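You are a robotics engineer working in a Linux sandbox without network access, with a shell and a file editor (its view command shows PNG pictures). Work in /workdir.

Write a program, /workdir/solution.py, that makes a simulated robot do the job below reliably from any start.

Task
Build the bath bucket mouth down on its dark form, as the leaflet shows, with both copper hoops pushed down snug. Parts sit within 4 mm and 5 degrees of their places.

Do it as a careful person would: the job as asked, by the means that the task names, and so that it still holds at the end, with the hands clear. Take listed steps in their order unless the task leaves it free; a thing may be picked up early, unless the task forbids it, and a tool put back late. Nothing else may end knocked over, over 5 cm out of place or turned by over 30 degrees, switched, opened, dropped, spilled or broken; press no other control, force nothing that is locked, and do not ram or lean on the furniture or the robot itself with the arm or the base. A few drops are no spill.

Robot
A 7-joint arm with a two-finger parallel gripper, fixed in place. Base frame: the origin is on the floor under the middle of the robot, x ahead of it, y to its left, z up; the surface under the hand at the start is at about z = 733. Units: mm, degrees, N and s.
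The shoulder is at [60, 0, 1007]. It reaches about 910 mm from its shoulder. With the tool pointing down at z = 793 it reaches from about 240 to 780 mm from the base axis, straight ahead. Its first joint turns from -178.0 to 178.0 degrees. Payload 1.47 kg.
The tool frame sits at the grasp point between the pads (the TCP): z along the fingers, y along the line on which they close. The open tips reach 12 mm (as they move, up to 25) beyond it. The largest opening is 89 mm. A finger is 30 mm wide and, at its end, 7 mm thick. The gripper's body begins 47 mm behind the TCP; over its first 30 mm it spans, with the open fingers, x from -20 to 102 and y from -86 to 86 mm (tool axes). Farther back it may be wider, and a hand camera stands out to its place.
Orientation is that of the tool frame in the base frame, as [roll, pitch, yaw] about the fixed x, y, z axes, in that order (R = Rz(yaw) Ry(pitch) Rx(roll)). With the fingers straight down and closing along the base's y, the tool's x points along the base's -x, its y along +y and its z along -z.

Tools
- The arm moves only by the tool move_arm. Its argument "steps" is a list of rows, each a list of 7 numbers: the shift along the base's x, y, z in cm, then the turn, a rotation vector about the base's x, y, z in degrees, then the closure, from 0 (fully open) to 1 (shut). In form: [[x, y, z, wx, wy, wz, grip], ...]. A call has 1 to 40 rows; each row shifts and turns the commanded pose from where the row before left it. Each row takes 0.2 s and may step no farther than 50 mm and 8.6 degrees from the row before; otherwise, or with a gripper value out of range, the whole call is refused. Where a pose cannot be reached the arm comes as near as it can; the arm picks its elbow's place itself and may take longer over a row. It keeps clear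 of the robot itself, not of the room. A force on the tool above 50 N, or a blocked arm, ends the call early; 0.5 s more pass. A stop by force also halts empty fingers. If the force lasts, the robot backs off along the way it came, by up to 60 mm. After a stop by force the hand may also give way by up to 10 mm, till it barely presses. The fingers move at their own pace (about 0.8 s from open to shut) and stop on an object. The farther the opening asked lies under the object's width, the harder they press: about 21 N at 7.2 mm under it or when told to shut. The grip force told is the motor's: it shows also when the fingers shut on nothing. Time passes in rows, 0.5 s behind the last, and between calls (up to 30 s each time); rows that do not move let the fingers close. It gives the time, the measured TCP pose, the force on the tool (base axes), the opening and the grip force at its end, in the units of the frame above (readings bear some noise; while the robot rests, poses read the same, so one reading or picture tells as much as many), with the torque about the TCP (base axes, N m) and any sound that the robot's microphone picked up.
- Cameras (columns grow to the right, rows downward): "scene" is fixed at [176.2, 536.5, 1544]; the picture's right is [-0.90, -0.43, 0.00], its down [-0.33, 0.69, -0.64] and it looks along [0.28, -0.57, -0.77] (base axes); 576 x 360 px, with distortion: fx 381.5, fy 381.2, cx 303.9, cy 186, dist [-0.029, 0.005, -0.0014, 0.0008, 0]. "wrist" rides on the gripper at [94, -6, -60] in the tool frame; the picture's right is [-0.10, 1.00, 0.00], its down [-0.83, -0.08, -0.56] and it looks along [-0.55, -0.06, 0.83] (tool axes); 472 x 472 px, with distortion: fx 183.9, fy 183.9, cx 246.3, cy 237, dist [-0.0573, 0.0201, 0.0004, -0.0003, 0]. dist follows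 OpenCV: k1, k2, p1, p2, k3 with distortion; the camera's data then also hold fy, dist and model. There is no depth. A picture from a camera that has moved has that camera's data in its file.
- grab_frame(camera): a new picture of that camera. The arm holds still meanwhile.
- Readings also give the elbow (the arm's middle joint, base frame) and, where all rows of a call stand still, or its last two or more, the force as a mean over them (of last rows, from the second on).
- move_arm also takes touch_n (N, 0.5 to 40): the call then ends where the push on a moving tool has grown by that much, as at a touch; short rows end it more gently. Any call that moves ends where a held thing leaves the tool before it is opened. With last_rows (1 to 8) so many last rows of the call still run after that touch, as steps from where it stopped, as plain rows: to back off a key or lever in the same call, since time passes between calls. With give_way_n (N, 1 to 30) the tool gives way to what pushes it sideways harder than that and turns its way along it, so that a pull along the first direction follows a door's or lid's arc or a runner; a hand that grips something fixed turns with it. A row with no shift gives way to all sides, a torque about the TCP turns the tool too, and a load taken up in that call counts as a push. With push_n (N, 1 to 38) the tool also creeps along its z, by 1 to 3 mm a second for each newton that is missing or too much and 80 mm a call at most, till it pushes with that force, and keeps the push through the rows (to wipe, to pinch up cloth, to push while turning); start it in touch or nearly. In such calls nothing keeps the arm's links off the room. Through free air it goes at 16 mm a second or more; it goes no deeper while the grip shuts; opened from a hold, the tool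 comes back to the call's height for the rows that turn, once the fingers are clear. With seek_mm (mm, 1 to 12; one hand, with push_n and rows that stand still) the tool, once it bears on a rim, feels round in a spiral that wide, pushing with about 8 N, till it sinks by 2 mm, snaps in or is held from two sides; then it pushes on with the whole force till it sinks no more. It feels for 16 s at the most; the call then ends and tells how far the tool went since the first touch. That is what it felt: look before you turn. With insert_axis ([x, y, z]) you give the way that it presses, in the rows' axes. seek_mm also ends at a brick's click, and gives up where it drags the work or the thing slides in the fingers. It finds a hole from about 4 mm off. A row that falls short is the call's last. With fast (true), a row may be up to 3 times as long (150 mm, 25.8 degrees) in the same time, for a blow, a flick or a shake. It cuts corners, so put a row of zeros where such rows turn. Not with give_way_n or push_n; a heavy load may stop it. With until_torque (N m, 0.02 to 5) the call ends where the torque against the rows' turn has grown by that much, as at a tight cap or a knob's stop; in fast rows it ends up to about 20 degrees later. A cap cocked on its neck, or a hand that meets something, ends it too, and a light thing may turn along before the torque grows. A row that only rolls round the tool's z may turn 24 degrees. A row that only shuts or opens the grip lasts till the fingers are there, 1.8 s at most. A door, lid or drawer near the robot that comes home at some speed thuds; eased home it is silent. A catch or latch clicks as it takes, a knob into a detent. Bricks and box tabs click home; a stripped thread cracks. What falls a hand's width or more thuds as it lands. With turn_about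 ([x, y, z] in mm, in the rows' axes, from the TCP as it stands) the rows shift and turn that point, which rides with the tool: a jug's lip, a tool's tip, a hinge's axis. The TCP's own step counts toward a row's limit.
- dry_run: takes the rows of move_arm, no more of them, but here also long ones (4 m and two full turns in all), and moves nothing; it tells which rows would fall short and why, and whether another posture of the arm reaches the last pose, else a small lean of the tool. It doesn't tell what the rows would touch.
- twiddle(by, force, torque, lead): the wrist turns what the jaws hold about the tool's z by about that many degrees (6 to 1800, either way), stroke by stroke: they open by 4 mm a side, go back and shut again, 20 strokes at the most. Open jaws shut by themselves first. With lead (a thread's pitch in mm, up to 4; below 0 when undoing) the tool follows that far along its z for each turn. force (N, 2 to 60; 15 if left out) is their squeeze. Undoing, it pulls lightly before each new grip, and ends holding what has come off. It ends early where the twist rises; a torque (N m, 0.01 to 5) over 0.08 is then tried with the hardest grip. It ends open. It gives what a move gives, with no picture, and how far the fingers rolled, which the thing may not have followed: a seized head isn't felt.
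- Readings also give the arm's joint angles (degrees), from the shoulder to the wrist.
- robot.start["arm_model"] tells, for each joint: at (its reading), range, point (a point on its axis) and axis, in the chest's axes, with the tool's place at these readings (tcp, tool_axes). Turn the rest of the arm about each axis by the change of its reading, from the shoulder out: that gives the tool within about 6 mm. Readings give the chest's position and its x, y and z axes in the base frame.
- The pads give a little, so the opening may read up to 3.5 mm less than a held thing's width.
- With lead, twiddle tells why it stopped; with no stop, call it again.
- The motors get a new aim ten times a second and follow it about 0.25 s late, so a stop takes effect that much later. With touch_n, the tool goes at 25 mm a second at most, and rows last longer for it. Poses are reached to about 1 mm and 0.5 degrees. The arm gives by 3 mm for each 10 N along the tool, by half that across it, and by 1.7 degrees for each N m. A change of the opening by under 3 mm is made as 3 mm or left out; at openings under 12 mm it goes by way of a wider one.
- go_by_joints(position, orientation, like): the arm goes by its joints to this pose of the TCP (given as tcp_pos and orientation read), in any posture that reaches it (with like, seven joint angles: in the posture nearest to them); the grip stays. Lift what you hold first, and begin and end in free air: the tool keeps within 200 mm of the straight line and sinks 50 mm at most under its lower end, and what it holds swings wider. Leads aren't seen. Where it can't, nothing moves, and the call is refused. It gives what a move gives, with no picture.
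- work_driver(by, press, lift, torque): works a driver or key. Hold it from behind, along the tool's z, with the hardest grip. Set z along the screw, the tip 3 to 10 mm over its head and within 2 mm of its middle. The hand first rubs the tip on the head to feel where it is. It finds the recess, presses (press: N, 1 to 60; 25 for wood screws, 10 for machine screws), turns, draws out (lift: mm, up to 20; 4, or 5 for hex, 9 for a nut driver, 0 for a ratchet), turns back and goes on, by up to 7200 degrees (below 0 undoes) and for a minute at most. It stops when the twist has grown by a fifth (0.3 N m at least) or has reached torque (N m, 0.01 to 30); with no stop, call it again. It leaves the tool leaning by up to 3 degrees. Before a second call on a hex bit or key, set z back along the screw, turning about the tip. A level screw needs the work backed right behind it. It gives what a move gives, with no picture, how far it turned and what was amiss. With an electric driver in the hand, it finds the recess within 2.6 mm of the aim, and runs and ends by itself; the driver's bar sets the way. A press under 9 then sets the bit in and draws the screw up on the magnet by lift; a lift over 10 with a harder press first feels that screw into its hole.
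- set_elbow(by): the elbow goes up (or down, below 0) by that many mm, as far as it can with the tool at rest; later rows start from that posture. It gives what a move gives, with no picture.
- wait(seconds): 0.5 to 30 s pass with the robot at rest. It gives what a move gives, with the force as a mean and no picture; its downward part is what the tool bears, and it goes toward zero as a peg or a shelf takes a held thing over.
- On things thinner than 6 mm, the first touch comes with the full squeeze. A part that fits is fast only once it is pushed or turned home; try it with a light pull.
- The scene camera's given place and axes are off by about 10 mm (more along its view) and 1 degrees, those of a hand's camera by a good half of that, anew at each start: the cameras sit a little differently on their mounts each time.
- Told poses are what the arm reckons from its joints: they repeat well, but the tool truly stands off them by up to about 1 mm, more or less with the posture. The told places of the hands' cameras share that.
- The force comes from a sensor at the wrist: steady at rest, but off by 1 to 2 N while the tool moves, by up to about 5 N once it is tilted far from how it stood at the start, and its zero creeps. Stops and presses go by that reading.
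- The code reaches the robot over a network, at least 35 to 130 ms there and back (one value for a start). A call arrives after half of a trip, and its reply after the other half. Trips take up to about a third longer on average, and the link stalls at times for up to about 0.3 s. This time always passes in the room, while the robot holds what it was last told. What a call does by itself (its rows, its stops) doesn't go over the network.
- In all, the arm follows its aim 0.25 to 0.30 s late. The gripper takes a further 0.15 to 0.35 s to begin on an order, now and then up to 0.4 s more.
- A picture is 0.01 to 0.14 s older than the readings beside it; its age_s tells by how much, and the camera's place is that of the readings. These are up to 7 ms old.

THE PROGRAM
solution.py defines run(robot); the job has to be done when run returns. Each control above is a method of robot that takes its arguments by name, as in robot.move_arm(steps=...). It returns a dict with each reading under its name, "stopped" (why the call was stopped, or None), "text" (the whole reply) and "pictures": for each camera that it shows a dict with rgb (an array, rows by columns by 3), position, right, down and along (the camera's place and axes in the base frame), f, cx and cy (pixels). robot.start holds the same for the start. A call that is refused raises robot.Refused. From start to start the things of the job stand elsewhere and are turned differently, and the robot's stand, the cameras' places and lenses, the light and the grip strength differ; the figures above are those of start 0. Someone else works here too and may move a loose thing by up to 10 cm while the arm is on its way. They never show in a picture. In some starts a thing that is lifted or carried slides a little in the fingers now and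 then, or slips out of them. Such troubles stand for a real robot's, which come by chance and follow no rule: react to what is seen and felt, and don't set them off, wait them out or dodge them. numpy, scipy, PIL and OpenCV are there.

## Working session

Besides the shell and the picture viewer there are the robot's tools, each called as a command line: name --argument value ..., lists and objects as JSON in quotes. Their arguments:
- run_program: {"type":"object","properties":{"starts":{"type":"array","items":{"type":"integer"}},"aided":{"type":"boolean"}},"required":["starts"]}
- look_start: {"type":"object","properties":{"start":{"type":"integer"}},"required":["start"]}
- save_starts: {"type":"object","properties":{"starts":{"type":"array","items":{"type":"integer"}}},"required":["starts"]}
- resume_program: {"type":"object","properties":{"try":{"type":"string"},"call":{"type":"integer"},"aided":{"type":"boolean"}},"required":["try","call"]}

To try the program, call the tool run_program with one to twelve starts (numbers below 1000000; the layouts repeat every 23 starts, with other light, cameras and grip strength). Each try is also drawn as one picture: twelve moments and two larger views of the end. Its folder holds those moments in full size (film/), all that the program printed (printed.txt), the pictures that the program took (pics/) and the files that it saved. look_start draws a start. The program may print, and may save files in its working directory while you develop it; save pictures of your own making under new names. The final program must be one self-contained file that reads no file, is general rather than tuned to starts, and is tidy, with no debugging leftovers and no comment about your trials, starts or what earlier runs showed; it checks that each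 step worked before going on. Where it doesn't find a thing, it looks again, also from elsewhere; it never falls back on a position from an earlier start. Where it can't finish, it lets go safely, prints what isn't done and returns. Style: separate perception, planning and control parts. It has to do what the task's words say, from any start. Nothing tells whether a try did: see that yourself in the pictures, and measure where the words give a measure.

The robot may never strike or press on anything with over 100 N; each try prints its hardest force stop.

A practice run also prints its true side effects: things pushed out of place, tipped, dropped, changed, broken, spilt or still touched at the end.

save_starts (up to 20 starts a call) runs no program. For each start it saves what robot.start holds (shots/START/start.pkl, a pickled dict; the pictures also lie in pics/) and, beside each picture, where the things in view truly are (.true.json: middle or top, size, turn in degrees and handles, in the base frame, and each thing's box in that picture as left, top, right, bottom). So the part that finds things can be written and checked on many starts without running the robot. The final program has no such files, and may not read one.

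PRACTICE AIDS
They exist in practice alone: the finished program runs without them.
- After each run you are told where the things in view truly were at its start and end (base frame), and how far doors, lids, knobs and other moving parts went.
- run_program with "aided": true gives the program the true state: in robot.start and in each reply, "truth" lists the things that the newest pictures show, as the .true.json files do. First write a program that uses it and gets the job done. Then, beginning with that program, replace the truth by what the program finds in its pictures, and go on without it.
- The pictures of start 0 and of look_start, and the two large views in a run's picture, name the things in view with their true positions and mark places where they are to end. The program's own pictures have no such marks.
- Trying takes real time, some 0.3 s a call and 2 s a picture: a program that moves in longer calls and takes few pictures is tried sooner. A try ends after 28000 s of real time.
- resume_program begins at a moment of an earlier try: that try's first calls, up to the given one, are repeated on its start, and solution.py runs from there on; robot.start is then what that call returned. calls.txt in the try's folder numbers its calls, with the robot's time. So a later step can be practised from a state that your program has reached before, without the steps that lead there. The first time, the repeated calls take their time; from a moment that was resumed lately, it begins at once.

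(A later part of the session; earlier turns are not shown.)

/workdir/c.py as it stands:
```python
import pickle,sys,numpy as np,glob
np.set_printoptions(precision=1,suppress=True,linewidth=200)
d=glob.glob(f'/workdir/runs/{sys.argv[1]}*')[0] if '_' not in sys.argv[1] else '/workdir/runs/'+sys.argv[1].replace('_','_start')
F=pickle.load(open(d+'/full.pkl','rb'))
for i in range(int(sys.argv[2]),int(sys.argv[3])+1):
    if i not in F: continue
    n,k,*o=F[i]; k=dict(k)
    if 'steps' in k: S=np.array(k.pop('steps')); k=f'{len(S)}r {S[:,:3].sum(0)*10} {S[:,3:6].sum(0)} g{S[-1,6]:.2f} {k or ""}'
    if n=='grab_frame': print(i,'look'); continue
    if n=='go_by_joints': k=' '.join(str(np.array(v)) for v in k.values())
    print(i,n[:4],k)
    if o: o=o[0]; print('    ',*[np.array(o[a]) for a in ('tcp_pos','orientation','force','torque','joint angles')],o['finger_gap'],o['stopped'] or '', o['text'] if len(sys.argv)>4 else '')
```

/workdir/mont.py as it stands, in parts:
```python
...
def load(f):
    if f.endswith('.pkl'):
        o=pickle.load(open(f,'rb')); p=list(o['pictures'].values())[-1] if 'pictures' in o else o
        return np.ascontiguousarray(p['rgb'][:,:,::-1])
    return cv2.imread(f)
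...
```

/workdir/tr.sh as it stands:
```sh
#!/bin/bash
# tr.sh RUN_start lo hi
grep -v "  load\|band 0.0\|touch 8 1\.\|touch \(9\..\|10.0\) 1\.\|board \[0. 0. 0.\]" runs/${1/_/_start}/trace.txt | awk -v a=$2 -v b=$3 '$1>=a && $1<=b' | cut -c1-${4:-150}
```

run_program --starts '[92,93,94,95,96,97,98,99,100,101,102,103]'

```text
start 92: the program ran to its end; ended at 1816 s after 1154 calls; force stops 0; side effects: none; picture: runs/049_start92/film.png
truly, at the start (base frame, mm): bucket bottom middle [377.0, 135.0, 817.0], turned 178.0 degrees; bucket stave middle [445.0, 8.0, 746.0], turned -2.0 degrees; bucket stave middle [534.0, 67.0, 790.0], turned 87.0 degrees; bucket stave middle [634.0, 211.0, 738.0], turned 129.0 degrees; bucket stave middle [529.0, 134.0, 765.0], turned -173.0 degrees; bucket stave middle [647.0, 189.0, 746.0], turned -42.0 degrees; bucket stave middle [445.0, 275.0, 744.0], turned -66.0 degrees; bucket stave middle [519.0, -290.0, 790.0], turned -92.0 degrees; bucket stave middle [441.0, -317.0, 746.0], turned 171.0 degrees; bucket stave middle [516.0, -365.0, 790.0], turned -92.0 degrees; bucket stave middle [515.0, -403.0, 790.0], turned -92.0 degrees; bucket stave middle [513.0, -440.0, 790.0], turned -92.0 degrees; bucket stave middle [511.0, -478.0, 790.0], turned -92.0 degrees; large copper hoop middle [360.0, 122.0, 749.0], turned 155.0 degrees; small copper hoop middle [296.0, -471.0, 747.0], turned -144.0 degrees; bucket form middle [423.0, -126.0, 783.0], turned -92.0 degrees
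truly, at the end (base frame, mm): bucket bottom middle [423.0, -126.0, 829.0], turned 178.0 degrees; bucket stave middle [468.0, -55.0, 802.0], turned 57.0 degrees; bucket stave middle [419.0, -211.0, 802.0], turned -92.0 degrees; bucket stave middle [352.0, -81.0, 802.0], turned 148.0 degrees; bucket stave middle [507.0, -130.0, 802.0], turned -2.0 degrees; bucket stave middle [384.0, -51.0, 802.0], turned 118.0 degrees; bucket stave middle [427.0, -42.0, 802.0], turned 88.0 degrees; bucket stave middle [494.0, -172.0, 802.0], turned -32.0 degrees; bucket stave middle [498.0, -87.0, 802.0], turned 27.0 degrees; bucket stave middle [462.0, -201.0, 802.0], turned -62.0 degrees; bucket stave middle [339.0, -123.0, 802.0], turned 177.0 degrees; bucket stave middle [378.0, -197.0, 803.0], turned -123.0 degrees; bucket stave middle [348.0, -165.0, 802.0], turned -153.0 degrees; large copper hoop middle [423.0, -126.0, 779.0], turned -148.0 degrees; small copper hoop middle [423.0, -127.0, 828.0], turned -87.0 degrees; bucket form middle [423.0, -126.0, 783.0], turned -92.0 degrees
Trouble: a part is not where it was.
Trouble: no stave that can be gripped is in sight.
missing 0

start 93: the program ran to its end; ended at 1831 s after 1058 calls; force stops 0; side effects: none; picture: runs/049_start93/film.png
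truly, at the start (base frame, mm): bucket bottom middle [470.0, 262.0, 809.0], turned 175.0 degrees; bucket stave middle [623.0, 146.0, 781.0], turned 85.0 degrees; bucket stave middle [616.0, 185.0, 781.0], turned 85.0 degrees; bucket stave middle [729.0, 289.0, 728.0], turned 65.0 degrees; bucket stave middle [634.0, 261.0, 781.0], turned 85.0 degrees; bucket stave middle [538.0, 335.0, 750.0], turned 16.0 degrees; bucket stave middle [610.0, 401.0, 732.0], turned -123.0 degrees; bucket stave middle [593.0, -179.0, 781.0], turned -95.0 degrees; bucket stave middle [589.0, -218.0, 781.0], turned -95.0 degrees; bucket stave middle [471.0, -176.0, 736.0], turned -158.0 degrees; bucket stave middle [582.0, -294.0, 781.0], turned -95.0 degrees; bucket stave middle [578.0, -333.0, 781.0], turned -95.0 degrees; bucket stave middle [575.0, -371.0, 781.0], turned -95.0 degrees; large copper hoop middle [448.0, 287.0, 739.0], turned -31.0 degrees; small copper hoop middle [424.0, -312.0, 739.0], turned -115.0 degrees; bucket form middle [503.0, -7.0, 774.0], turned -95.0 degrees
truly, at the end (base frame, mm): bucket bottom middle [503.0, -7.0, 821.0], turned 25.0 degrees; bucket stave middle [417.0, 1.0, 793.0], turned 175.0 degrees; bucket stave middle [453.0, -77.0, 793.0], turned -125.0 degrees; bucket stave middle [511.0, 79.0, 793.0], turned 85.0 degrees; bucket stave middle [573.0, -57.0, 794.0], turned -35.0 degrees; bucket stave middle [432.0, 43.0, 793.0], turned 145.0 degrees; bucket stave middle [467.0, 72.0, 793.0], turned 115.0 degrees; bucket stave middle [589.0, -15.0, 793.0], turned -5.0 degrees; bucket stave middle [424.0, -43.0, 793.0], turned -155.0 degrees; bucket stave middle [553.0, 64.0, 793.0], turned 55.0 degrees; bucket stave middle [495.0, -93.0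, 793.0], turned -95.0 degrees; bucket stave middle [581.0, 29.0, 793.0], turned 25.0 degrees; bucket stave middle [539.0, -85.0, 795.0], turned -65.0 degrees; large copper hoop middle [503.0, -7.0, 770.0], turned 84.0 degrees; small copper hoop middle [503.0, -7.0, 820.0], turned -1.0 degrees; bucket form middle [503.0, -7.0, 774.0], turned -95.0 degrees
Trouble: a move was stopped: the held thing left the tool; the commanded pose is now the measured one.
Trouble: a part is not where it was.
Trouble: a move was stopped: stopped in row 3: the held thing left the tool; the commanded pose is now the measured one.
missing 0

start 94: the program ran to its end; ended at 1224 s after 779 calls; force stops 0; side effects: none; picture: runs/049_start94/film.png
truly, at the start (base frame, mm): bucket bottom middle [401.0, 212.0, 807.0], turned -176.0 degrees; bucket stave middle [648.0, 263.0, 726.0], turned 149.0 degrees; bucket stave middle [569.0, 162.0, 780.0], turned 94.0 degrees; bucket stave middle [566.0, 200.0, 780.0], turned 94.0 degrees; bucket stave middle [563.0, 239.0, 780.0], turned 94.0 degrees; bucket stave middle [560.0, 277.0, 780.0], turned 94.0 degrees; bucket stave middle [513.0, 342.0, 745.0], turned 150.0 degrees; bucket stave middle [466.0, -241.0, 734.0], turned 65.0 degrees; bucket stave middle [370.0, -234.0, 734.0], turned -66.0 degrees; bucket stave middle [604.0, -281.0, 780.0], turned -86.0 degrees; bucket stave middle [607.0, -319.0, 780.0], turned -86.0 degrees; bucket stave middle [610.0, -358.0, 780.0], turned -86.0 degrees; bucket stave middle [613.0, -396.0, 780.0], turned -86.0 degrees; large copper hoop middle [401.0, 212.0, 737.0], turned 94.0 degrees; small copper hoop middle [406.0, -403.0, 737.0], turned 136.0 degrees; bucket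 form middle [479.0, -48.0, 772.0], turned -86.0 degrees
truly, at the end (base frame, mm): bucket bottom middle [479.0, -48.0, 820.0], turned -25.0 degrees; bucket stave middle [401.0, -11.0, 791.0], turned 154.0 degrees; bucket stave middle [558.0, -86.0, 791.0], turned -25.0 degrees; bucket stave middle [566.0, -42.0, 791.0], turned 5.0 degrees; bucket stave middle [408.0, -97.0, 792.0], turned -146.0 degrees; bucket stave middle [528.0, -120.0, 791.0], turned -56.0 degrees; bucket stave middle [517.0, 30.0, 791.0], turned 64.0 degrees; bucket stave middle [472.0, 38.0, 791.0], turned 94.0 degrees; bucket stave middle [430.0, 23.0, 791.0], turned 124.0 degrees; bucket stave middle [551.0, 1.0, 791.0], turned 34.0 degrees; bucket stave middle [442.0, -126.0, 792.0], turned -116.0 degrees; bucket stave middle [393.0, -55.0, 791.0], turned -176.0 degrees; bucket stave middle [486.0, -135.0, 792.0], turned -86.0 degrees; large copper hoop middle [479.0, -48.0, 769.0], turned -172.0 degrees; small copper hoop middle [479.0, -49.0, 818.0], turned -130.0 degrees; bucket form middle [479.0, -48.0, 772.0], turned -86.0 degrees
missing 0

start 95: the program ran to its end; ended at 1255 s after 827 calls; force stops 1, the hardest at 50 N; side effects: none; picture: runs/049_start95/film.png
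truly, at the start (base frame, mm): bucket bottom middle [404.0, 175.0, 818.0], turned -179.0 degrees; bucket stave middle [562.0, 79.0, 791.0], turned 91.0 degrees; bucket stave middle [562.0, 116.0, 791.0], turned 91.0 degrees; bucket stave middle [652.0, 232.0, 740.0], turned 135.0 degrees; bucket stave middle [561.0, 190.0, 791.0], turned 91.0 degrees; bucket stave middle [561.0, 227.0, 791.0], turned 91.0 degrees; bucket stave middle [606.0, 326.0, 740.0], turned -163.0 degrees; bucket stave middle [565.0, -234.0, 791.0], turned -89.0 degrees; bucket stave middle [566.0, -271.0, 791.0], turned -89.0 degrees; bucket stave middle [566.0, -308.0, 791.0], turned -89.0 degrees; bucket stave middle [567.0, -345.0, 791.0], turned -89.0 degrees; bucket stave middle [567.0, -382.0, 791.0], turned -89.0 degrees; bucket stave middle [567.0, -419.0, 791.0], turned -89.0 degrees; large copper hoop middle [389.0, -354.0, 750.0], turned -96.0 degrees; small copper hoop middle [396.0, 209.0, 750.0], turned 84.0 degrees; bucket form middle [462.0, -78.0, 784.0], turned -89.0 degrees
truly, at the end (base frame, mm): bucket bottom middle [462.0, -78.0, 830.0], turned -29.0 degrees; bucket stave middle [380.0, -79.0, 803.0], turned -179.0 degrees; bucket stave middle [534.0, -36.0, 803.0], turned 31.0 degrees; bucket stave middle [420.0, -7.0, 803.0], turned 121.0 degrees; bucket stave middle [462.0, 5.0, 802.0], turned 91.0 degrees; bucket stave middle [535.0, -119.0, 803.0], turned -29.0 degrees; bucket stave middle [390.0, -38.0, 803.0], turned 151.0 degrees; bucket stave middle [503.0, -6.0, 803.0], turned 61.0 degrees; bucket stave middle [464.0, -161.0, 803.0], turned -89.0 degrees; bucket stave middle [391.0, -121.0, 803.0], turned -149.0 degrees; bucket stave middle [545.0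, -78.0, 802.0], turned 1.0 degrees; bucket stave middle [505.0, -150.0, 803.0], turned -59.0 degrees; bucket stave middle [422.0, -151.0, 803.0], turned -119.0 degrees; large copper hoop middle [462.0, -78.0, 781.0], turned -45.0 degrees; small copper hoop middle [462.0, -78.0, 829.0], turned 144.0 degrees; bucket form middle [462.0, -78.0, 784.0], turned -89.0 degrees
Trouble: a move was stopped: the held thing left the tool; the commanded pose is now the measured one.
missing 0

start 96: the program ran to its end; ended at 1993 s after 1321 calls; force stops 0; side effects: none; picture: runs/049_start96/film.png
truly, at the start (base frame, mm): bucket bottom middle [171.0, 562.0, 814.0], turned -141.0 degrees; bucket stave middle [367.0, 587.0, 785.0], turned 128.0 degrees; bucket stave middle [342.0, 618.0, 785.0], turned 129.0 degrees; bucket stave middle [317.0, 649.0, 785.0], turned 129.0 degrees; bucket stave middle [292.0, 679.0, 785.0], turned 129.0 degrees; bucket stave middle [337.0, 791.0, 730.0], turned -146.0 degrees; bucket stave middle [107.0, 764.0, 730.0], turned -12.0 degrees; bucket stave middle [580.0, 326.0, 785.0], turned -51.0 degrees; bucket stave middle [605.0, 295.0, 785.0], turned -51.0 degrees; bucket stave middle [622.0, 258.0, 785.0], turned -50.0 degrees; bucket stave middle [645.0, 226.0, 785.0], turned -51.0 degrees; bucket stave middle [680.0, 203.0, 785.0], turned -51.0 degrees; bucket stave middle [705.0, 172.0, 785.0], turned -51.0 degrees; large copper hoop middle [193.0, 567.0, 741.0], turned 102.0 degrees; small copper hoop middle [532.0, 118.0, 741.0], turned 171.0 degrees
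truly, at the end (base frame, mm): bucket bottom middle [389.0, 388.0, 827.0], turned -111.0 degrees; bucket stave middle [421.0, 471.0, 798.0], turned 69.0 degrees; bucket stave middle [445.0, 319.0, 797.0], turned -51.0 degrees; bucket stave middle [403.0, 300.0, 797.0], turned -81.0 degrees; bucket stave middle [458.0, 444.0, 797.0], turned 39.0 degrees; bucket stave middle [306.0, 420.0, 797.0], turned 159.0 degrees; bucket stave middle [301.0, 374.0, 797.0], turned -171.0 degrees; bucket stave middle [375.0, 476.0, 798.0], turned 99.0 degrees; bucket stave middle [477.0, 402.0, 797.0], turned 9.0 degrees; bucket stave middle [472.0, 356.0, 797.0], turned -21.0 degrees; bucket stave middle [320.0, 332.0, 797.0], turned -141.0 degrees; bucket stave middle [357.0, 305.0, 797.0], turned -111.0 degrees; bucket stave middle [333.0, 457.0, 798.0], turned 129.0 degrees; large copper hoop middle [389.0, 388.0, 774.0], turned 19.0 degrees; small copper hoop middle [389.0, 388.0, 825.0], turned 89.0 degrees; bucket form middle [389.0, 388.0, 778.0], turned -51.0 degrees
Trouble: the part in the hand is not seen where it should be.
Trouble: the part in the hand is not seen where it should be.
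missing 0

start 97: the program ran to its end; ended at 1203 s after 792 calls; force stops 0; side effects: none; picture: runs/049_start97/film.png
truly, at the start (base frame, mm): bucket bottom middle [161.0, 503.0, 822.0], turned -136.0 degrees; bucket stave middle [361.0, 585.0, 796.0], turned 53.0 degrees; bucket stave middle [308.0, 595.0, 796.0], turned 136.0 degrees; bucket stave middle [281.0, 621.0, 796.0], turned 136.0 degrees; bucket stave middle [288.0, 722.0, 743.0], turned -3.0 degrees; bucket stave middle [226.0, 673.0, 796.0], turned 136.0 degrees; bucket stave middle [167.0, 700.0, 768.0], turned 136.0 degrees; bucket stave middle [510.0, 283.0, 751.0], turned -129.0 degrees; bucket stave middle [594.0, 321.0, 796.0], turned -44.0 degrees; bucket stave middle [621.0, 295.0, 796.0], turned -44.0 degrees; bucket stave middle [648.0, 269.0, 796.0], turned -44.0 degrees; bucket stave middle [676.0, 243.0, 796.0], turned -44.0 degrees; bucket stave middle [704.0, 216.0, 796.0], turned -44.0 degrees; large copper hoop middle [161.0, 503.0, 754.0], turned 134.0 degrees; small copper hoop middle [566.0, 127.0, 754.0], turned 32.0 degrees; bucket form middle [379.0, 383.0, 788.0], turned -44.0 degrees
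truly, at the end (base frame, mm): bucket bottom middle [380.0, 383.0, 835.0], turned 76.0 degrees; bucket stave middle [359.0, 301.0, 807.0], turned -104.0 degrees; bucket stave middle [461.0, 363.0, 808.0], turned -14.0 degrees; bucket stave middle [399.0, 465.0, 807.0], turned 76.0 degrees; bucket stave middle [298.0, 359.0, 807.0], turned -164.0 degrees; bucket stave middle [460.0, 407.0, 808.0], turned 16.0 degrees; bucket stave middle [318.0, 442.0, 807.0], turned 136.0 degrees; bucket stave middle [297.0, 403.0, 807.0], turned 166.0 degrees; bucket stave middle [440.0, 324.0, 807.0], turned -44.0 degrees; bucket stave middle [320.0, 322.0, 807.0], turned -134.0 degrees; bucket stave middle [355.0, 464.0, 807.0], turned 106.0 degrees; bucket stave middle [438.0, 444.0, 807.0], turned 46.0 degrees; bucket stave middle [403.0, 302.0, 807.0], turned -74.0 degrees; large copper hoop middle [379.0, 383.0, 785.0], turned -60.0 degrees; small copper hoop middle [379.0, 383.0, 834.0], turned -162.0 degrees; bucket form middle [379.0, 383.0, 788.0], turned -44.0 degrees
missing 0

start 98: the program ran to its end; ended at 1613 s after 867 calls; force stops 0; side effects: none; picture: runs/049_start98/film.png
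truly, at the start (base frame, mm): bucket bottom middle [440.0, 164.0, 817.0], turned 174.0 degrees; bucket stave middle [671.0, 186.0, 738.0], turned 62.0 degrees; bucket stave middle [578.0, 89.0, 790.0], turned 85.0 degrees; bucket stave middle [595.0, 125.0, 790.0], turned 84.0 degrees; bucket stave middle [599.0, 162.0, 790.0], turned 84.0 degrees; bucket stave middle [603.0, 199.0, 790.0], turned 84.0 degrees; bucket stave middle [470.0, 302.0, 742.0], turned -77.0 degrees; bucket stave middle [556.0, -265.0, 790.0], turned -96.0 degrees; bucket stave middle [552.0, -302.0, 790.0], turned -96.0 degrees; bucket stave middle [463.0, -293.0, 753.0], turned -49.0 degrees; bucket stave middle [544.0, -376.0, 790.0], turned -96.0 degrees; bucket stave middle [540.0, -413.0, 790.0], turned -96.0 degrees; bucket stave middle [486.0, -245.0, 747.0], turned 151.0 degrees; large copper hoop middle [440.0, 164.0, 749.0], turned 84.0 degrees; small copper hoop middle [371.0, -390.0, 749.0], turned 76.0 degrees; bucket form middle [470.0, -97.0, 783.0], turned -96.0 degrees
truly, at the end (base frame, mm): bucket bottom middle [470.0, -97.0, 829.0], turned -36.0 degrees; bucket stave middle [402.0, -48.0, 802.0], turned 144.0 degrees; bucket stave middle [504.0, -173.0, 801.0], turned -66.0 degrees; bucket stave middle [421.0, -165.0, 801.0], turned -126.0 degrees; bucket stave middle [386.0, -88.0, 802.0], turned 174.0 degrees; bucket stave middle [393.0, -131.0, 802.0], turned -156.0 degrees; bucket stave middle [478.0, -14.0, 802.0], turned 84.0 degrees; bucket stave middle [553.0, -105.0, 801.0], turned -6.0 degrees; bucket stave middle [461.0, -180.0, 801.0], turned -96.0 degrees; bucket stave middle [519.0, -29.0, 802.0], turned 54.0 degrees; bucket stave middle [546.0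, -63.0, 802.0], turned 24.0 degrees; bucket stave middle [538.0, -146.0, 801.0], turned -36.0 degrees; bucket stave middle [435.0, -21.0, 802.0], turned 114.0 degrees; large copper hoop middle [470.0, -97.0, 779.0], turned -11.0 degrees; small copper hoop middle [470.0, -96.0, 827.0], turned -21.0 degrees; bucket form middle [470.0, -97.0, 783.0], turned -96.0 degrees
missing 0

start 99: the program ran to its end; ended at 1653 s after 1059 calls; force stops 0; side effects: none; picture: runs/049_start99/film.png
truly, at the start (base frame, mm): bucket bottom middle [104.0, 534.0, 815.0], turned -130.0 degrees; bucket stave middle [241.0, 732.0, 740.0], turned -73.0 degrees; bucket stave middle [253.0, 617.0, 789.0], turned 140.0 degrees; bucket stave middle [224.0, 642.0, 789.0], turned 140.0 degrees; bucket stave middle [189.0, 773.0, 740.0], turned -72.0 degrees; bucket stave middle [167.0, 690.0, 789.0], turned 140.0 degrees; bucket stave middle [52.0, 718.0, 736.0], turned -97.0 degrees; bucket stave middle [520.0, 417.0, 788.0], turned 75.0 degrees; bucket stave middle [555.0, 364.0, 789.0], turned -40.0 degrees; bucket stave middle [584.0, 340.0, 789.0], turned -40.0 degrees; bucket stave middle [622.0, 327.0, 789.0], turned -40.0 degrees; bucket stave middle [642.0, 291.0, 789.0], turned -40.0 degrees; bucket stave middle [418.0, 244.0, 744.0], turned 60.0 degrees; large copper hoop middle [104.0, 534.0, 747.0], turned 140.0 degrees; small copper hoop middle [541.0, 138.0, 747.0], turned 121.0 degrees; bucket form middle [338.0, 411.0, 781.0], turned -40.0 degrees
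truly, at the end (base frame, mm): bucket bottom middle [338.0, 412.0, 828.0], turned -100.0 degrees; bucket stave middle [273.0, 466.0, 800.0], turned 140.0 degrees; bucket stave middle [417.0, 440.0, 800.0], turned 20.0 degrees; bucket stave middle [402.0, 357.0, 800.0], turned -40.0 degrees; bucket stave middle [255.0, 426.0, 800.0], turned 170.0 degrees; bucket stave middle [284.0, 347.0, 800.0], turned -130.0 degrees; bucket stave middle [259.0, 382.0, 800.0], turned -160.0 degrees; bucket stave middle [323.0, 328.0, 800.0], turned -100.0 degrees; bucket stave middle [353.0, 495.0, 800.0], turned 80.0 degrees; bucket stave middle [367.0, 332.0, 800.0], turned -70.0 degrees; bucket stave middle [392.0, 476.0, 800.0], turned 50.0 degrees; bucket stave middle [421.0, 397.0, 801.0], turned -10.0 degrees; bucket stave middle [309.0, 491.0, 800.0], turned 110.0 degrees; large copper hoop middle [338.0, 412.0, 778.0], turned -50.0 degrees; small copper hoop middle [338.0, 411.0, 826.0], turned -70.0 degrees; bucket form middle [338.0, 412.0, 781.0], turned -40.0 degrees
Trouble: a move was stopped: stopped in row 4: the held thing left the tool; the commanded pose is now the measured one.
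missing 0

start 100: the program ran to its end; ended at 1242 s after 772 calls; force stops 0; side effects: none; picture: runs/049_start100/film.png
truly, at the start (base frame, mm): bucket bottom middle [415.0, 250.0, 817.0], turned 176.0 degrees; bucket stave middle [578.0, 134.0, 789.0], turned 86.0 degrees; bucket stave middle [593.0, 173.0, 789.0], turned 85.0 degrees; bucket stave middle [668.0, 294.0, 737.0], turned -152.0 degrees; bucket stave middle [586.0, 254.0, 789.0], turned 86.0 degrees; bucket stave middle [667.0, 222.0, 737.0], turned 118.0 degrees; bucket stave middle [609.0, 330.0, 762.0], turned 50.0 degrees; bucket stave middle [557.0, -204.0, 789.0], turned -94.0 degrees; bucket stave middle [554.0, -244.0, 789.0], turned -94.0 degrees; bucket stave middle [552.0, -284.0, 789.0], turned -94.0 degrees; bucket stave middle [549.0, -324.0, 789.0], turned -94.0 degrees; bucket stave middle [532.0, -362.0, 789.0], turned -94.0 degrees; bucket stave middle [544.0, -404.0, 789.0], turned -94.0 degrees; large copper hoop middle [396.0, 286.0, 744.0], turned 151.0 degrees; small copper hoop middle [351.0, -297.0, 744.0], turned -37.0 degrees; bucket form middle [458.0, -28.0, 781.0], turned -94.0 degrees
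truly, at the end (base frame, mm): bucket bottom middle [458.0, -28.0, 830.0], turned 146.0 degrees; bucket stave middle [547.0, -34.0, 801.0], turned -4.0 degrees; bucket stave middle [538.0, 12.0, 801.0], turned 26.0 degrees; bucket stave middle [383.0, 21.0, 801.0], turned 146.0 degrees; bucket stave middle [498.0, -108.0, 801.0], turned -64.0 degrees; bucket stave middle [418.0, 52.0, 801.0], turned 116.0 degrees; bucket stave middle [463.0, 61.0, 801.0], turned 86.0 degrees; bucket stave middle [533.0, -78.0, 801.0], turned -34.0 degrees; bucket stave middle [507.0, 47.0, 801.0], turned 56.0 degrees; bucket stave middle [452.0, -118.0, 801.0], turned -94.0 degrees; bucket stave middle [377.0, -68.0, 801.0], turned -154.0 degrees; bucket stave middle [368.0, -23.0, 801.0], turned 176.0 degrees; bucket stave middle [408.0, -103.0, 801.0], turned -124.0 degrees; large copper hoop middle [458.0, -28.0, 777.0], turned -125.0 degrees; small copper hoop middle [458.0, -28.0, 829.0], turned 48.0 degrees; bucket form middle [458.0, -28.0, 781.0], turned -94.0 degrees
missing 0

start 101: the program ran to its end; ended at 1671 s after 1022 calls; force stops 0; side effects: none; picture: runs/049_start101/film.png
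truly, at the start (base frame, mm): bucket bottom middle [367.0, 171.0, 817.0], turned -176.0 degrees; bucket stave middle [593.0, 219.0, 739.0], turned 53.0 degrees; bucket stave middle [529.0, 122.0, 791.0], turned 94.0 degrees; bucket stave middle [527.0, 159.0, 791.0], turned 94.0 degrees; bucket stave middle [524.0, 196.0, 791.0], turned 94.0 degrees; bucket stave middle [521.0, 233.0, 791.0], turned 94.0 degrees; bucket stave middle [409.0, 328.0, 743.0], turned -111.0 degrees; bucket stave middle [468.0, -243.0, 747.0], turned 4.0 degrees; bucket stave middle [557.0, -267.0, 791.0], turned -86.0 degrees; bucket stave middle [560.0, -304.0, 791.0], turned -86.0 degrees; bucket stave middle [563.0, -341.0, 791.0], turned -86.0 degrees; bucket stave middle [565.0, -378.0, 791.0], turned -86.0 degrees; bucket stave middle [568.0, -415.0, 791.0], turned -86.0 degrees; large copper hoop middle [367.0, 171.0, 750.0], turned 94.0 degrees; small copper hoop middle [384.0, -398.0, 750.0], turned 28.0 degrees; bucket form middle [441.0, -80.0, 784.0], turned -86.0 degrees
truly, at the end (base frame, mm): bucket bottom middle [441.0, -80.0, 830.0], turned -176.0 degrees; bucket stave middle [366.0, -44.0, 803.0], turned 154.0 degrees; bucket stave middle [488.0, -149.0, 802.0], turned -56.0 degrees; bucket stave middle [405.0, -155.0, 802.0], turned -116.0 degrees; bucket stave middle [511.0, -33.0, 802.0], turned 34.0 degrees; bucket stave middle [373.0, -127.0, 802.0], turned -146.0 degrees; bucket stave middle [395.0, -11.0, 803.0], turned 124.0 degrees; bucket stave middle [435.0, 3.0, 803.0], turned 94.0 degrees; bucket stave middle [478.0, -5.0, 802.0], turned 64.0 degrees; bucket stave middle [525.0, -74.0, 802.0], turned 4.0 degrees; bucket stave middle [516.0, -116.0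, 802.0], turned -26.0 degrees; bucket stave middle [448.0, -163.0, 802.0], turned -86.0 degrees; bucket stave middle [358.0, -87.0, 802.0], turned -176.0 degrees; large copper hoop middle [441.0, -80.0, 781.0], turned 5.0 degrees; small copper hoop middle [441.0, -79.0, 828.0], turned -57.0 degrees; bucket form middle [441.0, -80.0, 784.0], turned -86.0 degrees
Trouble: the part has slid too far in the fingers.
missing 0

start 102: the program ran to its end; ended at 3455 s after 2078 calls; force stops 0; side effects: none; picture: runs/049_start102/film.png
truly, at the start (base frame, mm): bucket bottom middle [188.0, 544.0, 820.0], turned -142.0 degrees; bucket stave middle [384.0, 566.0, 792.0], turned 128.0 degrees; bucket stave middle [360.0, 598.0, 792.0], turned 128.0 degrees; bucket stave middle [335.0, 629.0, 792.0], turned 128.0 degrees; bucket stave middle [393.0, 644.0, 743.0], turned 60.0 degrees; bucket stave middle [389.0, 727.0, 737.0], turned 156.0 degrees; bucket stave middle [261.0, 722.0, 792.0], turned 128.0 degrees; bucket stave middle [593.0, 304.0, 792.0], turned -52.0 degrees; bucket stave middle [618.0, 273.0, 792.0], turned -52.0 degrees; bucket stave middle [642.0, 242.0, 792.0], turned -52.0 degrees; bucket stave middle [667.0, 211.0, 792.0], turned -52.0 degrees; bucket stave middle [691.0, 180.0, 792.0], turned -52.0 degrees; bucket stave middle [716.0, 149.0, 792.0], turned -52.0 degrees; large copper hoop middle [188.0, 544.0, 748.0], turned 128.0 degrees; small copper hoop middle [523.0, 112.0, 748.0], turned -153.0 degrees; bucket form middle [404.0, 368.0, 784.0], turned -52.0 degrees
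truly, at the end (base frame, mm): bucket bottom middle [408.0, 381.0, 833.0], turned -111.0 degrees; bucket stave middle [343.0, 439.0, 805.0], turned 129.0 degrees; bucket stave middle [373.0, 283.0, 804.0], turned -111.0 degrees; bucket stave middle [421.0, 217.0, 757.0], turned 99.0 degrees; bucket stave middle [315.0, 353.0, 804.0], turned -171.0 degrees; bucket stave middle [319.0, 398.0, 804.0], turned 159.0 degrees; bucket stave middle [381.0, 509.0, 766.0], turned -103.0 degrees; bucket stave middle [560.0, 411.0, 751.0], turned -134.0 degrees; bucket stave middle [419.0, 279.0, 804.0], turned -82.0 degrees; bucket stave middle [496.0, 381.0, 804.0], turned 8.0 degrees; bucket stave middle [334.0, 310.0, 804.0], turned -141.0 degrees; bucket stave middle [488.0, 336.0, 804.0], turned -21.0 degrees; bucket stave middle [439.0, 459.0, 805.0], turned 69.0 degrees; large copper hoop middle [462.0, 393.0, 809.0], turned -32.0 degrees; small copper hoop middle [523.0, 112.0, 748.0], turned -153.0 degrees; bucket form middle [404.0, 368.0, 784.0], turned -52.0 degrees
Trouble: the part is not between the fingers.
Trouble: a move was stopped: stopped in row 3: the held thing left the tool; the commanded pose is now the measured one.
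Trouble: the fingers met something on their way in.
Trouble: a part is not where it was.
Trouble: a move was stopped: the held thing left the tool; the commanded pose is now the measured one.
Trouble: stave 7 has gone from the bucket.
Trouble: stave 9 has gone from the bucket.
Trouble: there is no way to grip the bottom.
Trouble: the fingers met something on their way in.
Trouble: the fingers have no room to push.
Trouble: the fingers have no room to push.
Trouble: the fingers have no room to push.
Trouble: the fingers have no room to push.
Trouble: the fingers have no room to push.
missing 10

start 103: the program ran to its end; ended at 1689 s after 1068 calls; force stops 0; side effects: none; picture: runs/049_start103/film.png
truly, at the start (base frame, mm): bucket bottom middle [398.0, 329.0, 824.0], turned -179.0 degrees; bucket stave middle [664.0, 405.0, 740.0], turned -177.0 degrees; bucket stave middle [568.0, 268.0, 795.0], turned 91.0 degrees; bucket stave middle [361.0, 238.0, 749.0], turned 157.0 degrees; bucket stave middle [700.0, 328.0, 740.0], turned -170.0 degrees; bucket stave middle [452.0, 200.0, 755.0], turned 97.0 degrees; bucket stave middle [564.0, 427.0, 795.0], turned 91.0 degrees; bucket stave middle [577.0, -109.0, 795.0], turned -89.0 degrees; bucket stave middle [578.0, -148.0, 795.0], turned -89.0 degrees; bucket stave middle [579.0, -188.0, 795.0], turned -89.0 degrees; bucket stave middle [580.0, -228.0, 795.0], turned -89.0 degrees; bucket stave middle [581.0, -267.0, 795.0], turned -89.0 degrees; bucket stave middle [582.0, -307.0, 795.0], turned -89.0 degrees; large copper hoop middle [401.0, -247.0, 751.0], turned 74.0 degrees; small copper hoop middle [389.0, 379.0, 751.0], turned -90.0 degrees; bucket form middle [464.0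, 57.0, 787.0], turned -89.0 degrees
truly, at the end (base frame, mm): bucket bottom middle [464.0, 57.0, 837.0], turned -149.0 degrees; bucket stave middle [385.0, 99.0, 807.0], turned 151.0 degrees; bucket stave middle [540.0, 104.0, 807.0], turned 31.0 degrees; bucket stave middle [507.0, 136.0, 807.0], turned 61.0 degrees; bucket stave middle [418.0, 133.0, 807.0], turned 121.0 degrees; bucket stave middle [462.0, 146.0, 807.0], turned 91.0 degrees; bucket stave middle [375.0, 55.0, 807.0], turned -179.0 degrees; bucket stave middle [553.0, 60.0, 807.0], turned 1.0 degrees; bucket stave middle [511.0, -19.0, 808.0], turned -59.0 degrees; bucket stave middle [466.0, -32.0, 808.0], turned -89.0 degrees; bucket stave middle [388.0, 11.0, 808.0], turned -149.0 degrees; bucket stave middle [542.0, 15.0, 807.0], turned -29.0 degrees; bucket stave middle [421.0, -21.0, 808.0], turned -119.0 degrees; large copper hoop middle [464.0, 57.0, 784.0], turned 165.0 degrees; small copper hoop middle [464.0, 57.0, 834.0], turned 1.0 degrees; bucket form middle [464.0, 57.0, 787.0], turned -89.0 degrees
Trouble: the part is not between the fingers.
Trouble: the part is not between the fingers.
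missing 0
```

```bash
cd /workdir; ./tr.sh 049_95 0 9000 | grep -B7 -A3 "STOP" | cut -c1-150 | head -24; echo ======; ./tr.sh 049_102 0 9000 | grep -n "STEP" | awk '{print $2,$5,$6,$7}' | uniq -f1 | tr '\n' ';'; ./tr.sh 049_102 0 9000 | grep -A34 -m1 "STEP the large" | cut -c1-190
```

```text
 509   763  picked True 10.0 9.99 [-0.3 -0.1 -0.2]
 518   777   touch 5 2.19 [-0.5  0.1  0.9] stopped in row 11: the force o
 541   801   review 6 [] 13 0.6 r 0.38 t 0.09 max [1.1 1.9 0.2]
 541   801 STEP the large hoop
 541   801  pick [ -76 -275   10] h-134 x0.0 z1.0 c0 -> [  0   0 111] h0 x0.0 z1.0
 547   817   seen 0.57 [ 0.4  0.4 -1.8] [-1.3  1.  -0. ] [ -76 -275    8] h103 x0.0 z1.0
 552   825  picked True 3.2 3.36 [-0.4  0.  -1.2]
 554   829 STOP the held thing left the tool; the commanded pose is now the measured one [1.6, 1.5, 1.4]
 554   829 SOUND None
 554   829 TROUBLE a move was stopped: the held thing left the tool; the commanded pose is now the measured one
 618   898   review 6 [] 13 0.6 r 0.45 t 0.04 max [1.1 1.7 0.2]
 618   898 survey 13 ['[ -60 -241    9] h-79 x-0.0 z1.0', '[-64 289   9] h104 x0.0 z1.0'] 2
 618   898 STEP the large hoop
 618   898  pick [ -60 -241    9] h-79 x-0.0 z1.0 c0 -> [  0   0 111] h0 x0.0 z1.0
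 624   931   seen 0.53 [-0.5  1.3 -1. ] [-1.5  0.   0. ] [ -60 -240    8] h53 x-0.0 z1.0
 629   940  picked True 3.6 3.36 [-0.4 -0.1 -1. ]
 644   960 STOP stopped in row 1: the force on the tool passed its limit at 50 N (the readings are from after the stop); the commanded pose is now the
 664   982   band 0.28 h 0.5 [ 2.5 -2. ]
 664   982   review 6 [] 13 0.6 r -0.21 t -0.39 max [0.5 3.3 0.3]
 664   982 STEP the large hoop
======
57 the bottom ;126 stave 1 ;149 stave 2 ;173 stave 3 ;197 stave 4 ;221 stave 5 ;245 stave 6 ;269 stave 7 ;317 stave 8 ;340 stave 9 ;364 stave 10 ;388 stave 11 ;598 stave 12 ;1779 12  ;2074 large hoop ;2183 9  ;2417 2  ;2486 3  ;2709 bottom  ;1164  2074 STEP the large hoop
1164  2074  pick [-58 271   9] h-5 x-0.0 z1.0 c0 -> [  0   0 118] h0 x0.0 z1.0
1170  2092   seen 0.51 [-1.4 -0.5 -1. ] [ 0.4 -1.1 -0. ] [-59 272   8] h73 x0.0 z1.0
1175  2101  picked True 3.1 3.45 [-1.   0.8 -1.7]
1177  2109 STOP the held thing left the tool; the commanded pose is now the measured one [-0.4, 0.2, -0.3]
1177  2109 TROUBLE a move was stopped: the held thing left the tool; the commanded pose is now the measured one
1241  2183   review 6 ['stave 9'] 12 0.36 r 0.39 t -0.24 max [0.9 1.9 0.3]
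1241  2183 survey 12 ['[ -66 -274    9] h-99 x-0.0 z1.0', '[ 73 122  26] h57 x-1.0 z-0.0'] 2
1241  2183 STEP stave 9
1241  2183  pick [ 73 122  26] h57 x-1.0 z-0.0 c8 -> [ 108 -368   52] h90 x0.0 z1.0
1263  2240   seen 0.71 [ 0.  -0.3 -0.1] [ 0.2  0.2 -0.1] [ 74 122  26] h57 x-1.0 z-0.0
1268  2250  picked True 47.7 47.31 [-0.9  0.5 -0.1]
1277  2268   touch 5 1.13 [-0.9  0.3  0.9] 
1279  2271 STEP stave 9
1279  2271  pick [ 109 -369   52] h99 x0.0 z1.0 c0 -> [43 78 64] h-120 x0.1 z1.0
1286  2280   seen 0.64 [-4.1 -0.  -0.1] [-0.5 -6.4  0. ] [ 109 -364   52] h89 x0.1 z1.0
1291  2290  picked True 10.8 10.68 [-0.8  0.4 -0.2]
1296  2299   touch 4 1.32 [-0.8  0.6 -0.1] 
1297  2303   touch 3 5.88 [-1.   0.7  0.4] stopped in row 19: the force o
1304  2312   touch 5 2.18 [-1.4  0.1  3.1] 
1327  2338   review 6 ['stave 7'] 9 0.29 r 1.25 t 0.06 max [3.8 7.  1.4]
1327  2338 TROUBLE stave 7 has gone from the bucket
1391  2417   review 6 ['stave 8'] 7 0.29 r 0.8 t -0.36 max [3.5 6.9 0.4]
1391  2417 survey 7 ['[ 47 -79  64] h122 x0.1 z1.0', '[ -66 -274    8] h-149 x0.0 z1.0', '[ -72 -125   18] h-122 x-1.0 z-0.2', '[  3 -93  64] h91 x0.0
1391  2417 STEP stave 2
1391  2417  pick [-80 -47  64] h31 x0.0 z1.0 c0 -> [-76 -47  64] h30 x0.1 z1.0
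1398  2458  picked True 10.8 10.68 [-1.1  0.6 -0.2]
1400  2461   touch 10 1.89 [-1.7  0.3  2.5] 
1423  2486   review 6 [] 8 0.6 r 0.77 t -0.18 max [2.  3.4 0.4]
1423  2486 STEP stave 3
1423  2486  pick [  3 -93  64] h91 x0.0 z1.0 c0 -> [-43 -78  64] h60 x0.1 z1.0
1429  2502   seen 0.73 [-0.6  0.4  0.2] [-0.1 -1.5 -0.1] [  4 -92  64] h90 x0.1 z1.0
1434  2511  picked True 10.8 10.68 [-1.1  0.5 -0.2]
1439  2519   touch 4 1.04 [-0.9  0.8  0.8] 
1440  2520   touch 3 17.27 [-1.1  0.8  0.5] stopped in row 4: the force on
```

```bash
cd /workdir && python c.py 049_95 636 646 | cut -c1-200 | sed 's/\[[^]]*\] *\([0-9.]*  *\(stopped.*\)\?\)$/\1/'; ./tr.sh 049_95 629 645 | grep load; cat p.py; python - <<'E'
import pickle
L=pickle.load(open('/workdir/runs/049_start102/log.pkl','rb')); print([l['call'] for l in L if 1177<l['call']<1242])
E
```

```text
636 look
637 move 4r [ -0.7  -0.5 -20.5] [ 0.  -0.3  0.2] g1.00 
     [505.7   0.1 892.4] [-179.7   -0.6  -29.6] [-0.3 -0.1 -1. ] [ 0.1 -0.1  0. ] 4.0  
638 move 2r [0.6 0.  0.2] [0.2 0.3 0.1] g1.00 
     [506.7  -0.5 893.1] [-179.5   -0.1  -29.2] [-0.5 -0.1 -1. ] [ 0.1 -0.1  0. ] 4.0  
639 look
640 move 2r [-0.3  0.6 -4.5] [-0.3 -0.  -0.4] g1.00 
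     [505.7   0.6 888.6] [-179.9   -0.1  -29.6] [-0.2 -0.1 -1.2] [ 0.1 -0.1  0. ] 4.0  
641 move 2r [ 0.7 -0.5  0. ] [ 0.  -0.2 -0. ] g1.00 
     [506.6  -0.  888.4] [-179.7   -0.6  -29.6] [-0.3 -0.1 -1. ] [ 0.1 -0.1  0. ] 4.0  
642 move 6r [ -0.2   0.1 -10.8] [ 0.1  0.3 -0. ] g1.00 {'touch_n': 4.0}
     [507.    0.2 877. ] [-179.5   -0.1  -29.7] [-0.3  0.  -0.9] [ 0.1 -0.1  0. ] 4.0  
643 move 10r [-4.1 -6.4  0.1] [ 7.8 -4.6  0.1] g1.00 {'touch_n': 4.0}
     [502.8  -6.3 878.1] [-170.7   -0.5  -29.6] [-0.5 -0.1 -1. ] [ 0.1 -0.1  0. ] 4.0  
644 move 2r [0. 0. 0.] [0. 0. 0.] g0.80 
     [502.6  -6.  878.1] [-170.8   -0.3  -29.6] [-0.5  0.   0.2] [ 0.  -0.1  0. ] 16.8 stopped in row 1: the force on the tool passed its limit at 50 N (the
645 move 4r [-2.5 -4.1 29.6] [0. 0. 0.] g0.80 
     [500.1 -10.1 907.9] [-170.8   -0.2  -29.5] [-0.3  0.1 -0.2] [-0. -0.  0.] 17.2  
646 go_b [ 339.2 -120.6  918.4] [-180.    0. -161.] [-23.3 -30.    0.  153.   -0.   57.  137.7]
     [ 338.8 -120.5  918.4] [-179.9    0.1 -160.9] [-0.6  0.1  0.2] [-0.  -0.1  0. ] 17.2  
from lib import *
run=sys.argv[1].replace('_','_start'); ims=[]
size=int(os.environ.get('S',472)); sc=float(os.environ.get('Z',1))
for c in sys.argv[2:]:
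    b,pl,V=logged(run,int(c)); v=V[0]; x,y=np.clip(v.project(apply(v.carrier,(0,0,40)))-size/2,0,472-size).astype(int)
    im=cv2.resize(v.rgb[y:y+size,x:x+size,::-1],None,fx=sc,fy=sc,interpolation=cv2.INTER_CUBIC); cv2.putText(im,c,(3,14),0,.5,(0,0,255)); ims.append(im)
n=min(len(ims),int(1500//ims[0].shape[1])); ims+=[0*ims[0]]*(-len(ims)%n)
cv2.imwrite('v/p.png',np.vstack([np.hstack(ims[i:i+n]) for i in range(0,len(ims),n)]))
[1180, 1183, 1186, 1189, 1192, 1195, 1198, 1201, 1204, 1207, 1210, 1213, 1216, 1219, 1222, 1226, 1229, 1232, 1235, 1238, 1241]
```

```bash
cd /workdir && Z=0.78 python p.py 049_102 1186 1201 1216 1226 1229 1232 1235 1241
```

```text
(no output)
```

View /workdir/v/p.png

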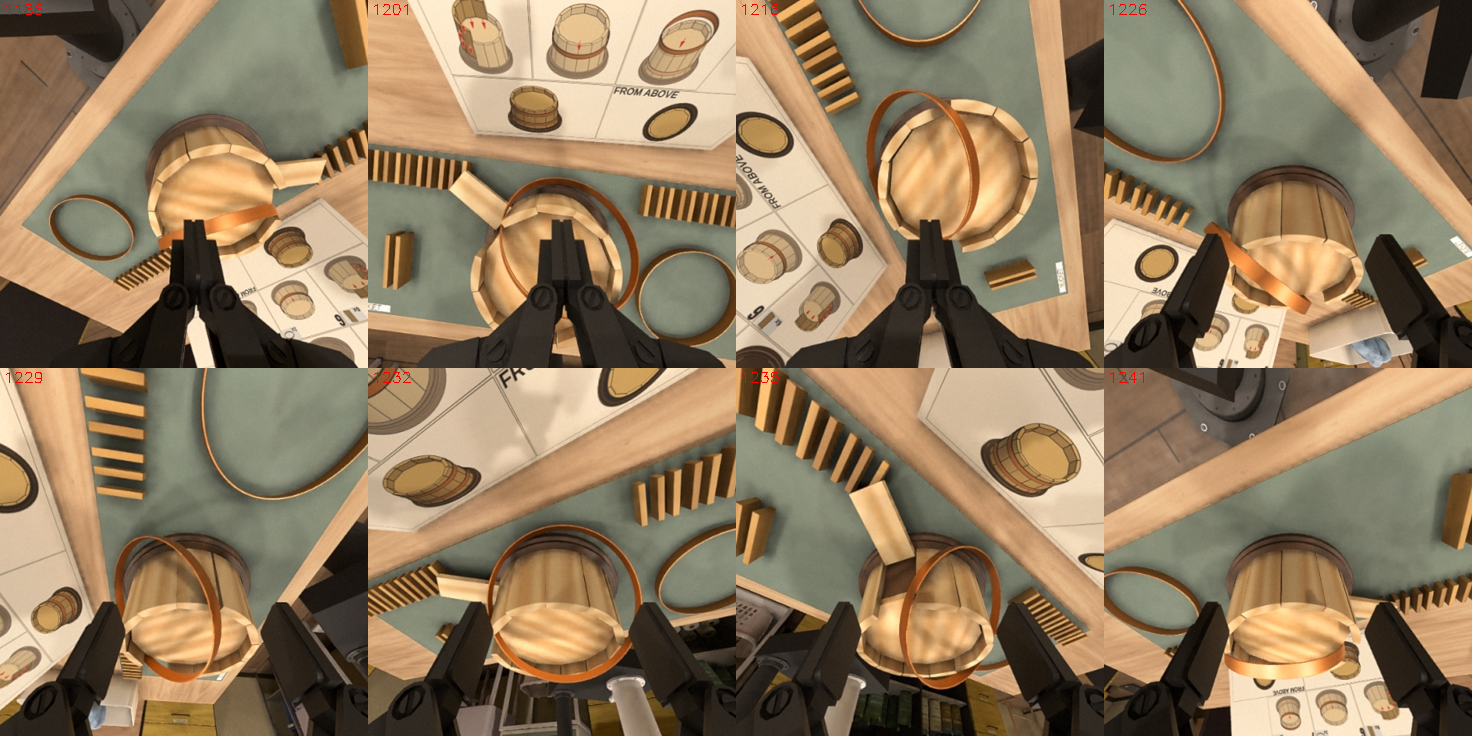

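```bash
cd /workdir && awk '$1>=629 && $1<=645' runs/049_start95/trace.txt | grep load; grep -n "def hoop_guesses" -A24 src/33_parts.py; grep -n "def copper_bonus" -A14 src/33_parts.py; grep -n "def best_fit" -A14 src/3*.py | cut -d- -f3-;  grep -n "def best_guesses" -A12 src/33_parts.py; for f in runs/03[3-9]*/trace.txt runs/049*/trace.txt; do awk -v f=$f '/STEP/{s=$0} /TROUBLE/ && s~/hoop/ && $0~/held thing|not between|not seen/{t=1} t && /survey/{print substr(f,6,12),$1,substr($0,19,120); t=0}' $f; done
```

```text
 633   946   load 0.54 [ 0.3 -0.2 -4.6] [ 0.1 -3.1  0. ]
 636   949   load 0.56 [-0.1  0.1 -0.5] [ 0.2 -0.4  0.1]
 639   952   load 0.59 [-0.   0.  -0.1] [ 0.  -0.1  0.1]
60:def hoop_guesses(lines, kit):
61-    """Scored poses of level circles that many of the lines are chords of."""
62-    radius, chords = kit.hoop_radii.mean(), (lines[:, 1] - lines[:, 0]) * (1, 1, 0)
63-    lengths = np.minimum(np.linalg.norm(chords, axis=1, keepdims=True), radius)
64-    inward = np.cross(UP, unit(chords)) * np.sqrt(radius ** 2 - lengths ** 2 / 12)
65-    centres = np.vstack([lines.mean(1) + inward, lines.mean(1) - inward])
66-    sectors = np.degrees(np.arctan2(*np.vstack([inward, -inward]).T[:2])) // 10
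67-    for centre in centres:
68-        near = np.linalg.norm((centres - centre) * (1, 1, 0.5), axis=1) < 9
69-        yield len(set(sectors[near])) / 36, shift(*centres[near].mean(0) - 3 * UP)
70-
71-
72-def best_guesses(guesses, least, count, apart):
73-    """The best poses that differ from each other."""
74-    chosen = []
75-    for score, pose in sorted(guesses, key=lambda guess: -guess[0]):
76-        if score > least and all(np.linalg.norm(pose[:3, 3] - other[:3, 3]) > apart for other in chosen):
77-            chosen.append(pose)
78-    return chosen[:count]
79-
80-
81-def best_fit(views, things, others, stages=ROUGH):
82-    """The best fit from these starts, and its score, which is the lower the more it cuts into others."""
83-    views, fits = nearest_views(views, things[0].centre), []
84-    for thing in things:
110:def copper_bonus(view, part):
111-    """Tells the poses of a hoop apart by colour, where edges alone would be misled."""
112-    wall = apply(part.pose, [hull.centre for hull in part.shape.hulls])
113-    shown = view.redness(wall).compressed()
114-    return shown.mean() if len(shown) > 1 else 0.0
115-
116-
117-def find_band(views, kit, board, heights):
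118-    """The pose of the clearest copper band round the wall, its middle at one of these heights, and its contrast."""
119-    ways, levels = level(np.arange(0, 360, 3.0)), np.arange(0, 200, 0.5)
120-    wall = apply(board, ways[:, None] * (kit.outer_radius(levels) + kit.hoop_wall / 2)[:, None] + levels[:, None] * UP)
121-    facing = [np.maximum(ways @ unit(apply(inverse(board), view.eye) * (1, 1, 0)) - 0.55, 1e-6) ** 2 for view in views]
122-    unrolled = np.ma.average(np.ma.stack([view.redness(wall) for view in views]), 0,
123-                             np.repeat(np.array(facing)[..., None], len(levels), 2))
124-    unrolled = unrolled.filled(np.ma.median(unrolled))
src/33_parts.py:81:def best_fit(views, things, others, stages=ROUGH):
    """The best fit from these starts, and its score, which is the lower the more it cuts into others."""
    views, fits = nearest_views(views, things[0].centre), []
    for thing in things:
        found, score = fit(views, thing, others, stages)
        overlap = -min([separation(found, other, 0.0) + 1.5 for other in others] + [0])
        fits.append((found, score - 0.03 * min(overlap, 4)))
    return max(fits, key=lambda entry: entry[1])


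def turned_over(stave):
    """The stave in the four ways in which it may fill its place."""
    return [Thing(stave.shape, stave.pose @ turn(*spin)) for spin in np.vstack([np.zeros(3), 180 * np.eye(3)])]


72:def best_guesses(guesses, least, count, apart):
73-    """The best poses that differ from each other."""
74-    chosen = []
75-    for score, pose in sorted(guesses, key=lambda guess: -guess[0]):
76-        if score > least and all(np.linalg.norm(pose[:3, 3] - other[:3, 3]) > apart for other in chosen):
77-            chosen.append(pose)
78-    return chosen[:count]
79-
80-
81-def best_fit(views, things, others, stages=ROUGH):
82-    """The best fit from these starts, and its score, which is the lower the more it cuts into others."""
83-    views, fits = nearest_views(views, things[0].centre), []
84-    for thing in things:
035_start29/ 659 13 ['[ -69 -302   10] h-125 x0.0 z1.0', '[-37 257   6] h67 x-0.0 z1.0'] 2
039_start76/ 806 13 ['[-53 258   9] h14 x-0.0 z1.0', '[ -79 -332    9] h-132 x-0.0 z1.0'] 2
039_start91/ 1298 14 ['[ -48 -313   10] h-82 x-0.0 z1.0'] 1
049_start102 1241 12 ['[ -66 -274    9] h-99 x-0.0 z1.0', '[ 73 122  26] h57 x-1.0 z-0.0'] 2
049_start95/ 618 13 ['[ -60 -241    9] h-79 x-0.0 z1.0', '[-64 289   9] h104 x0.0 z1.0'] 2
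049_start99/ 850 13 ['[ -80 -332    9] h-142 x0.0 z1.0', '[-57 244   9] h-45 x-0.0 z1.0'] 2
```

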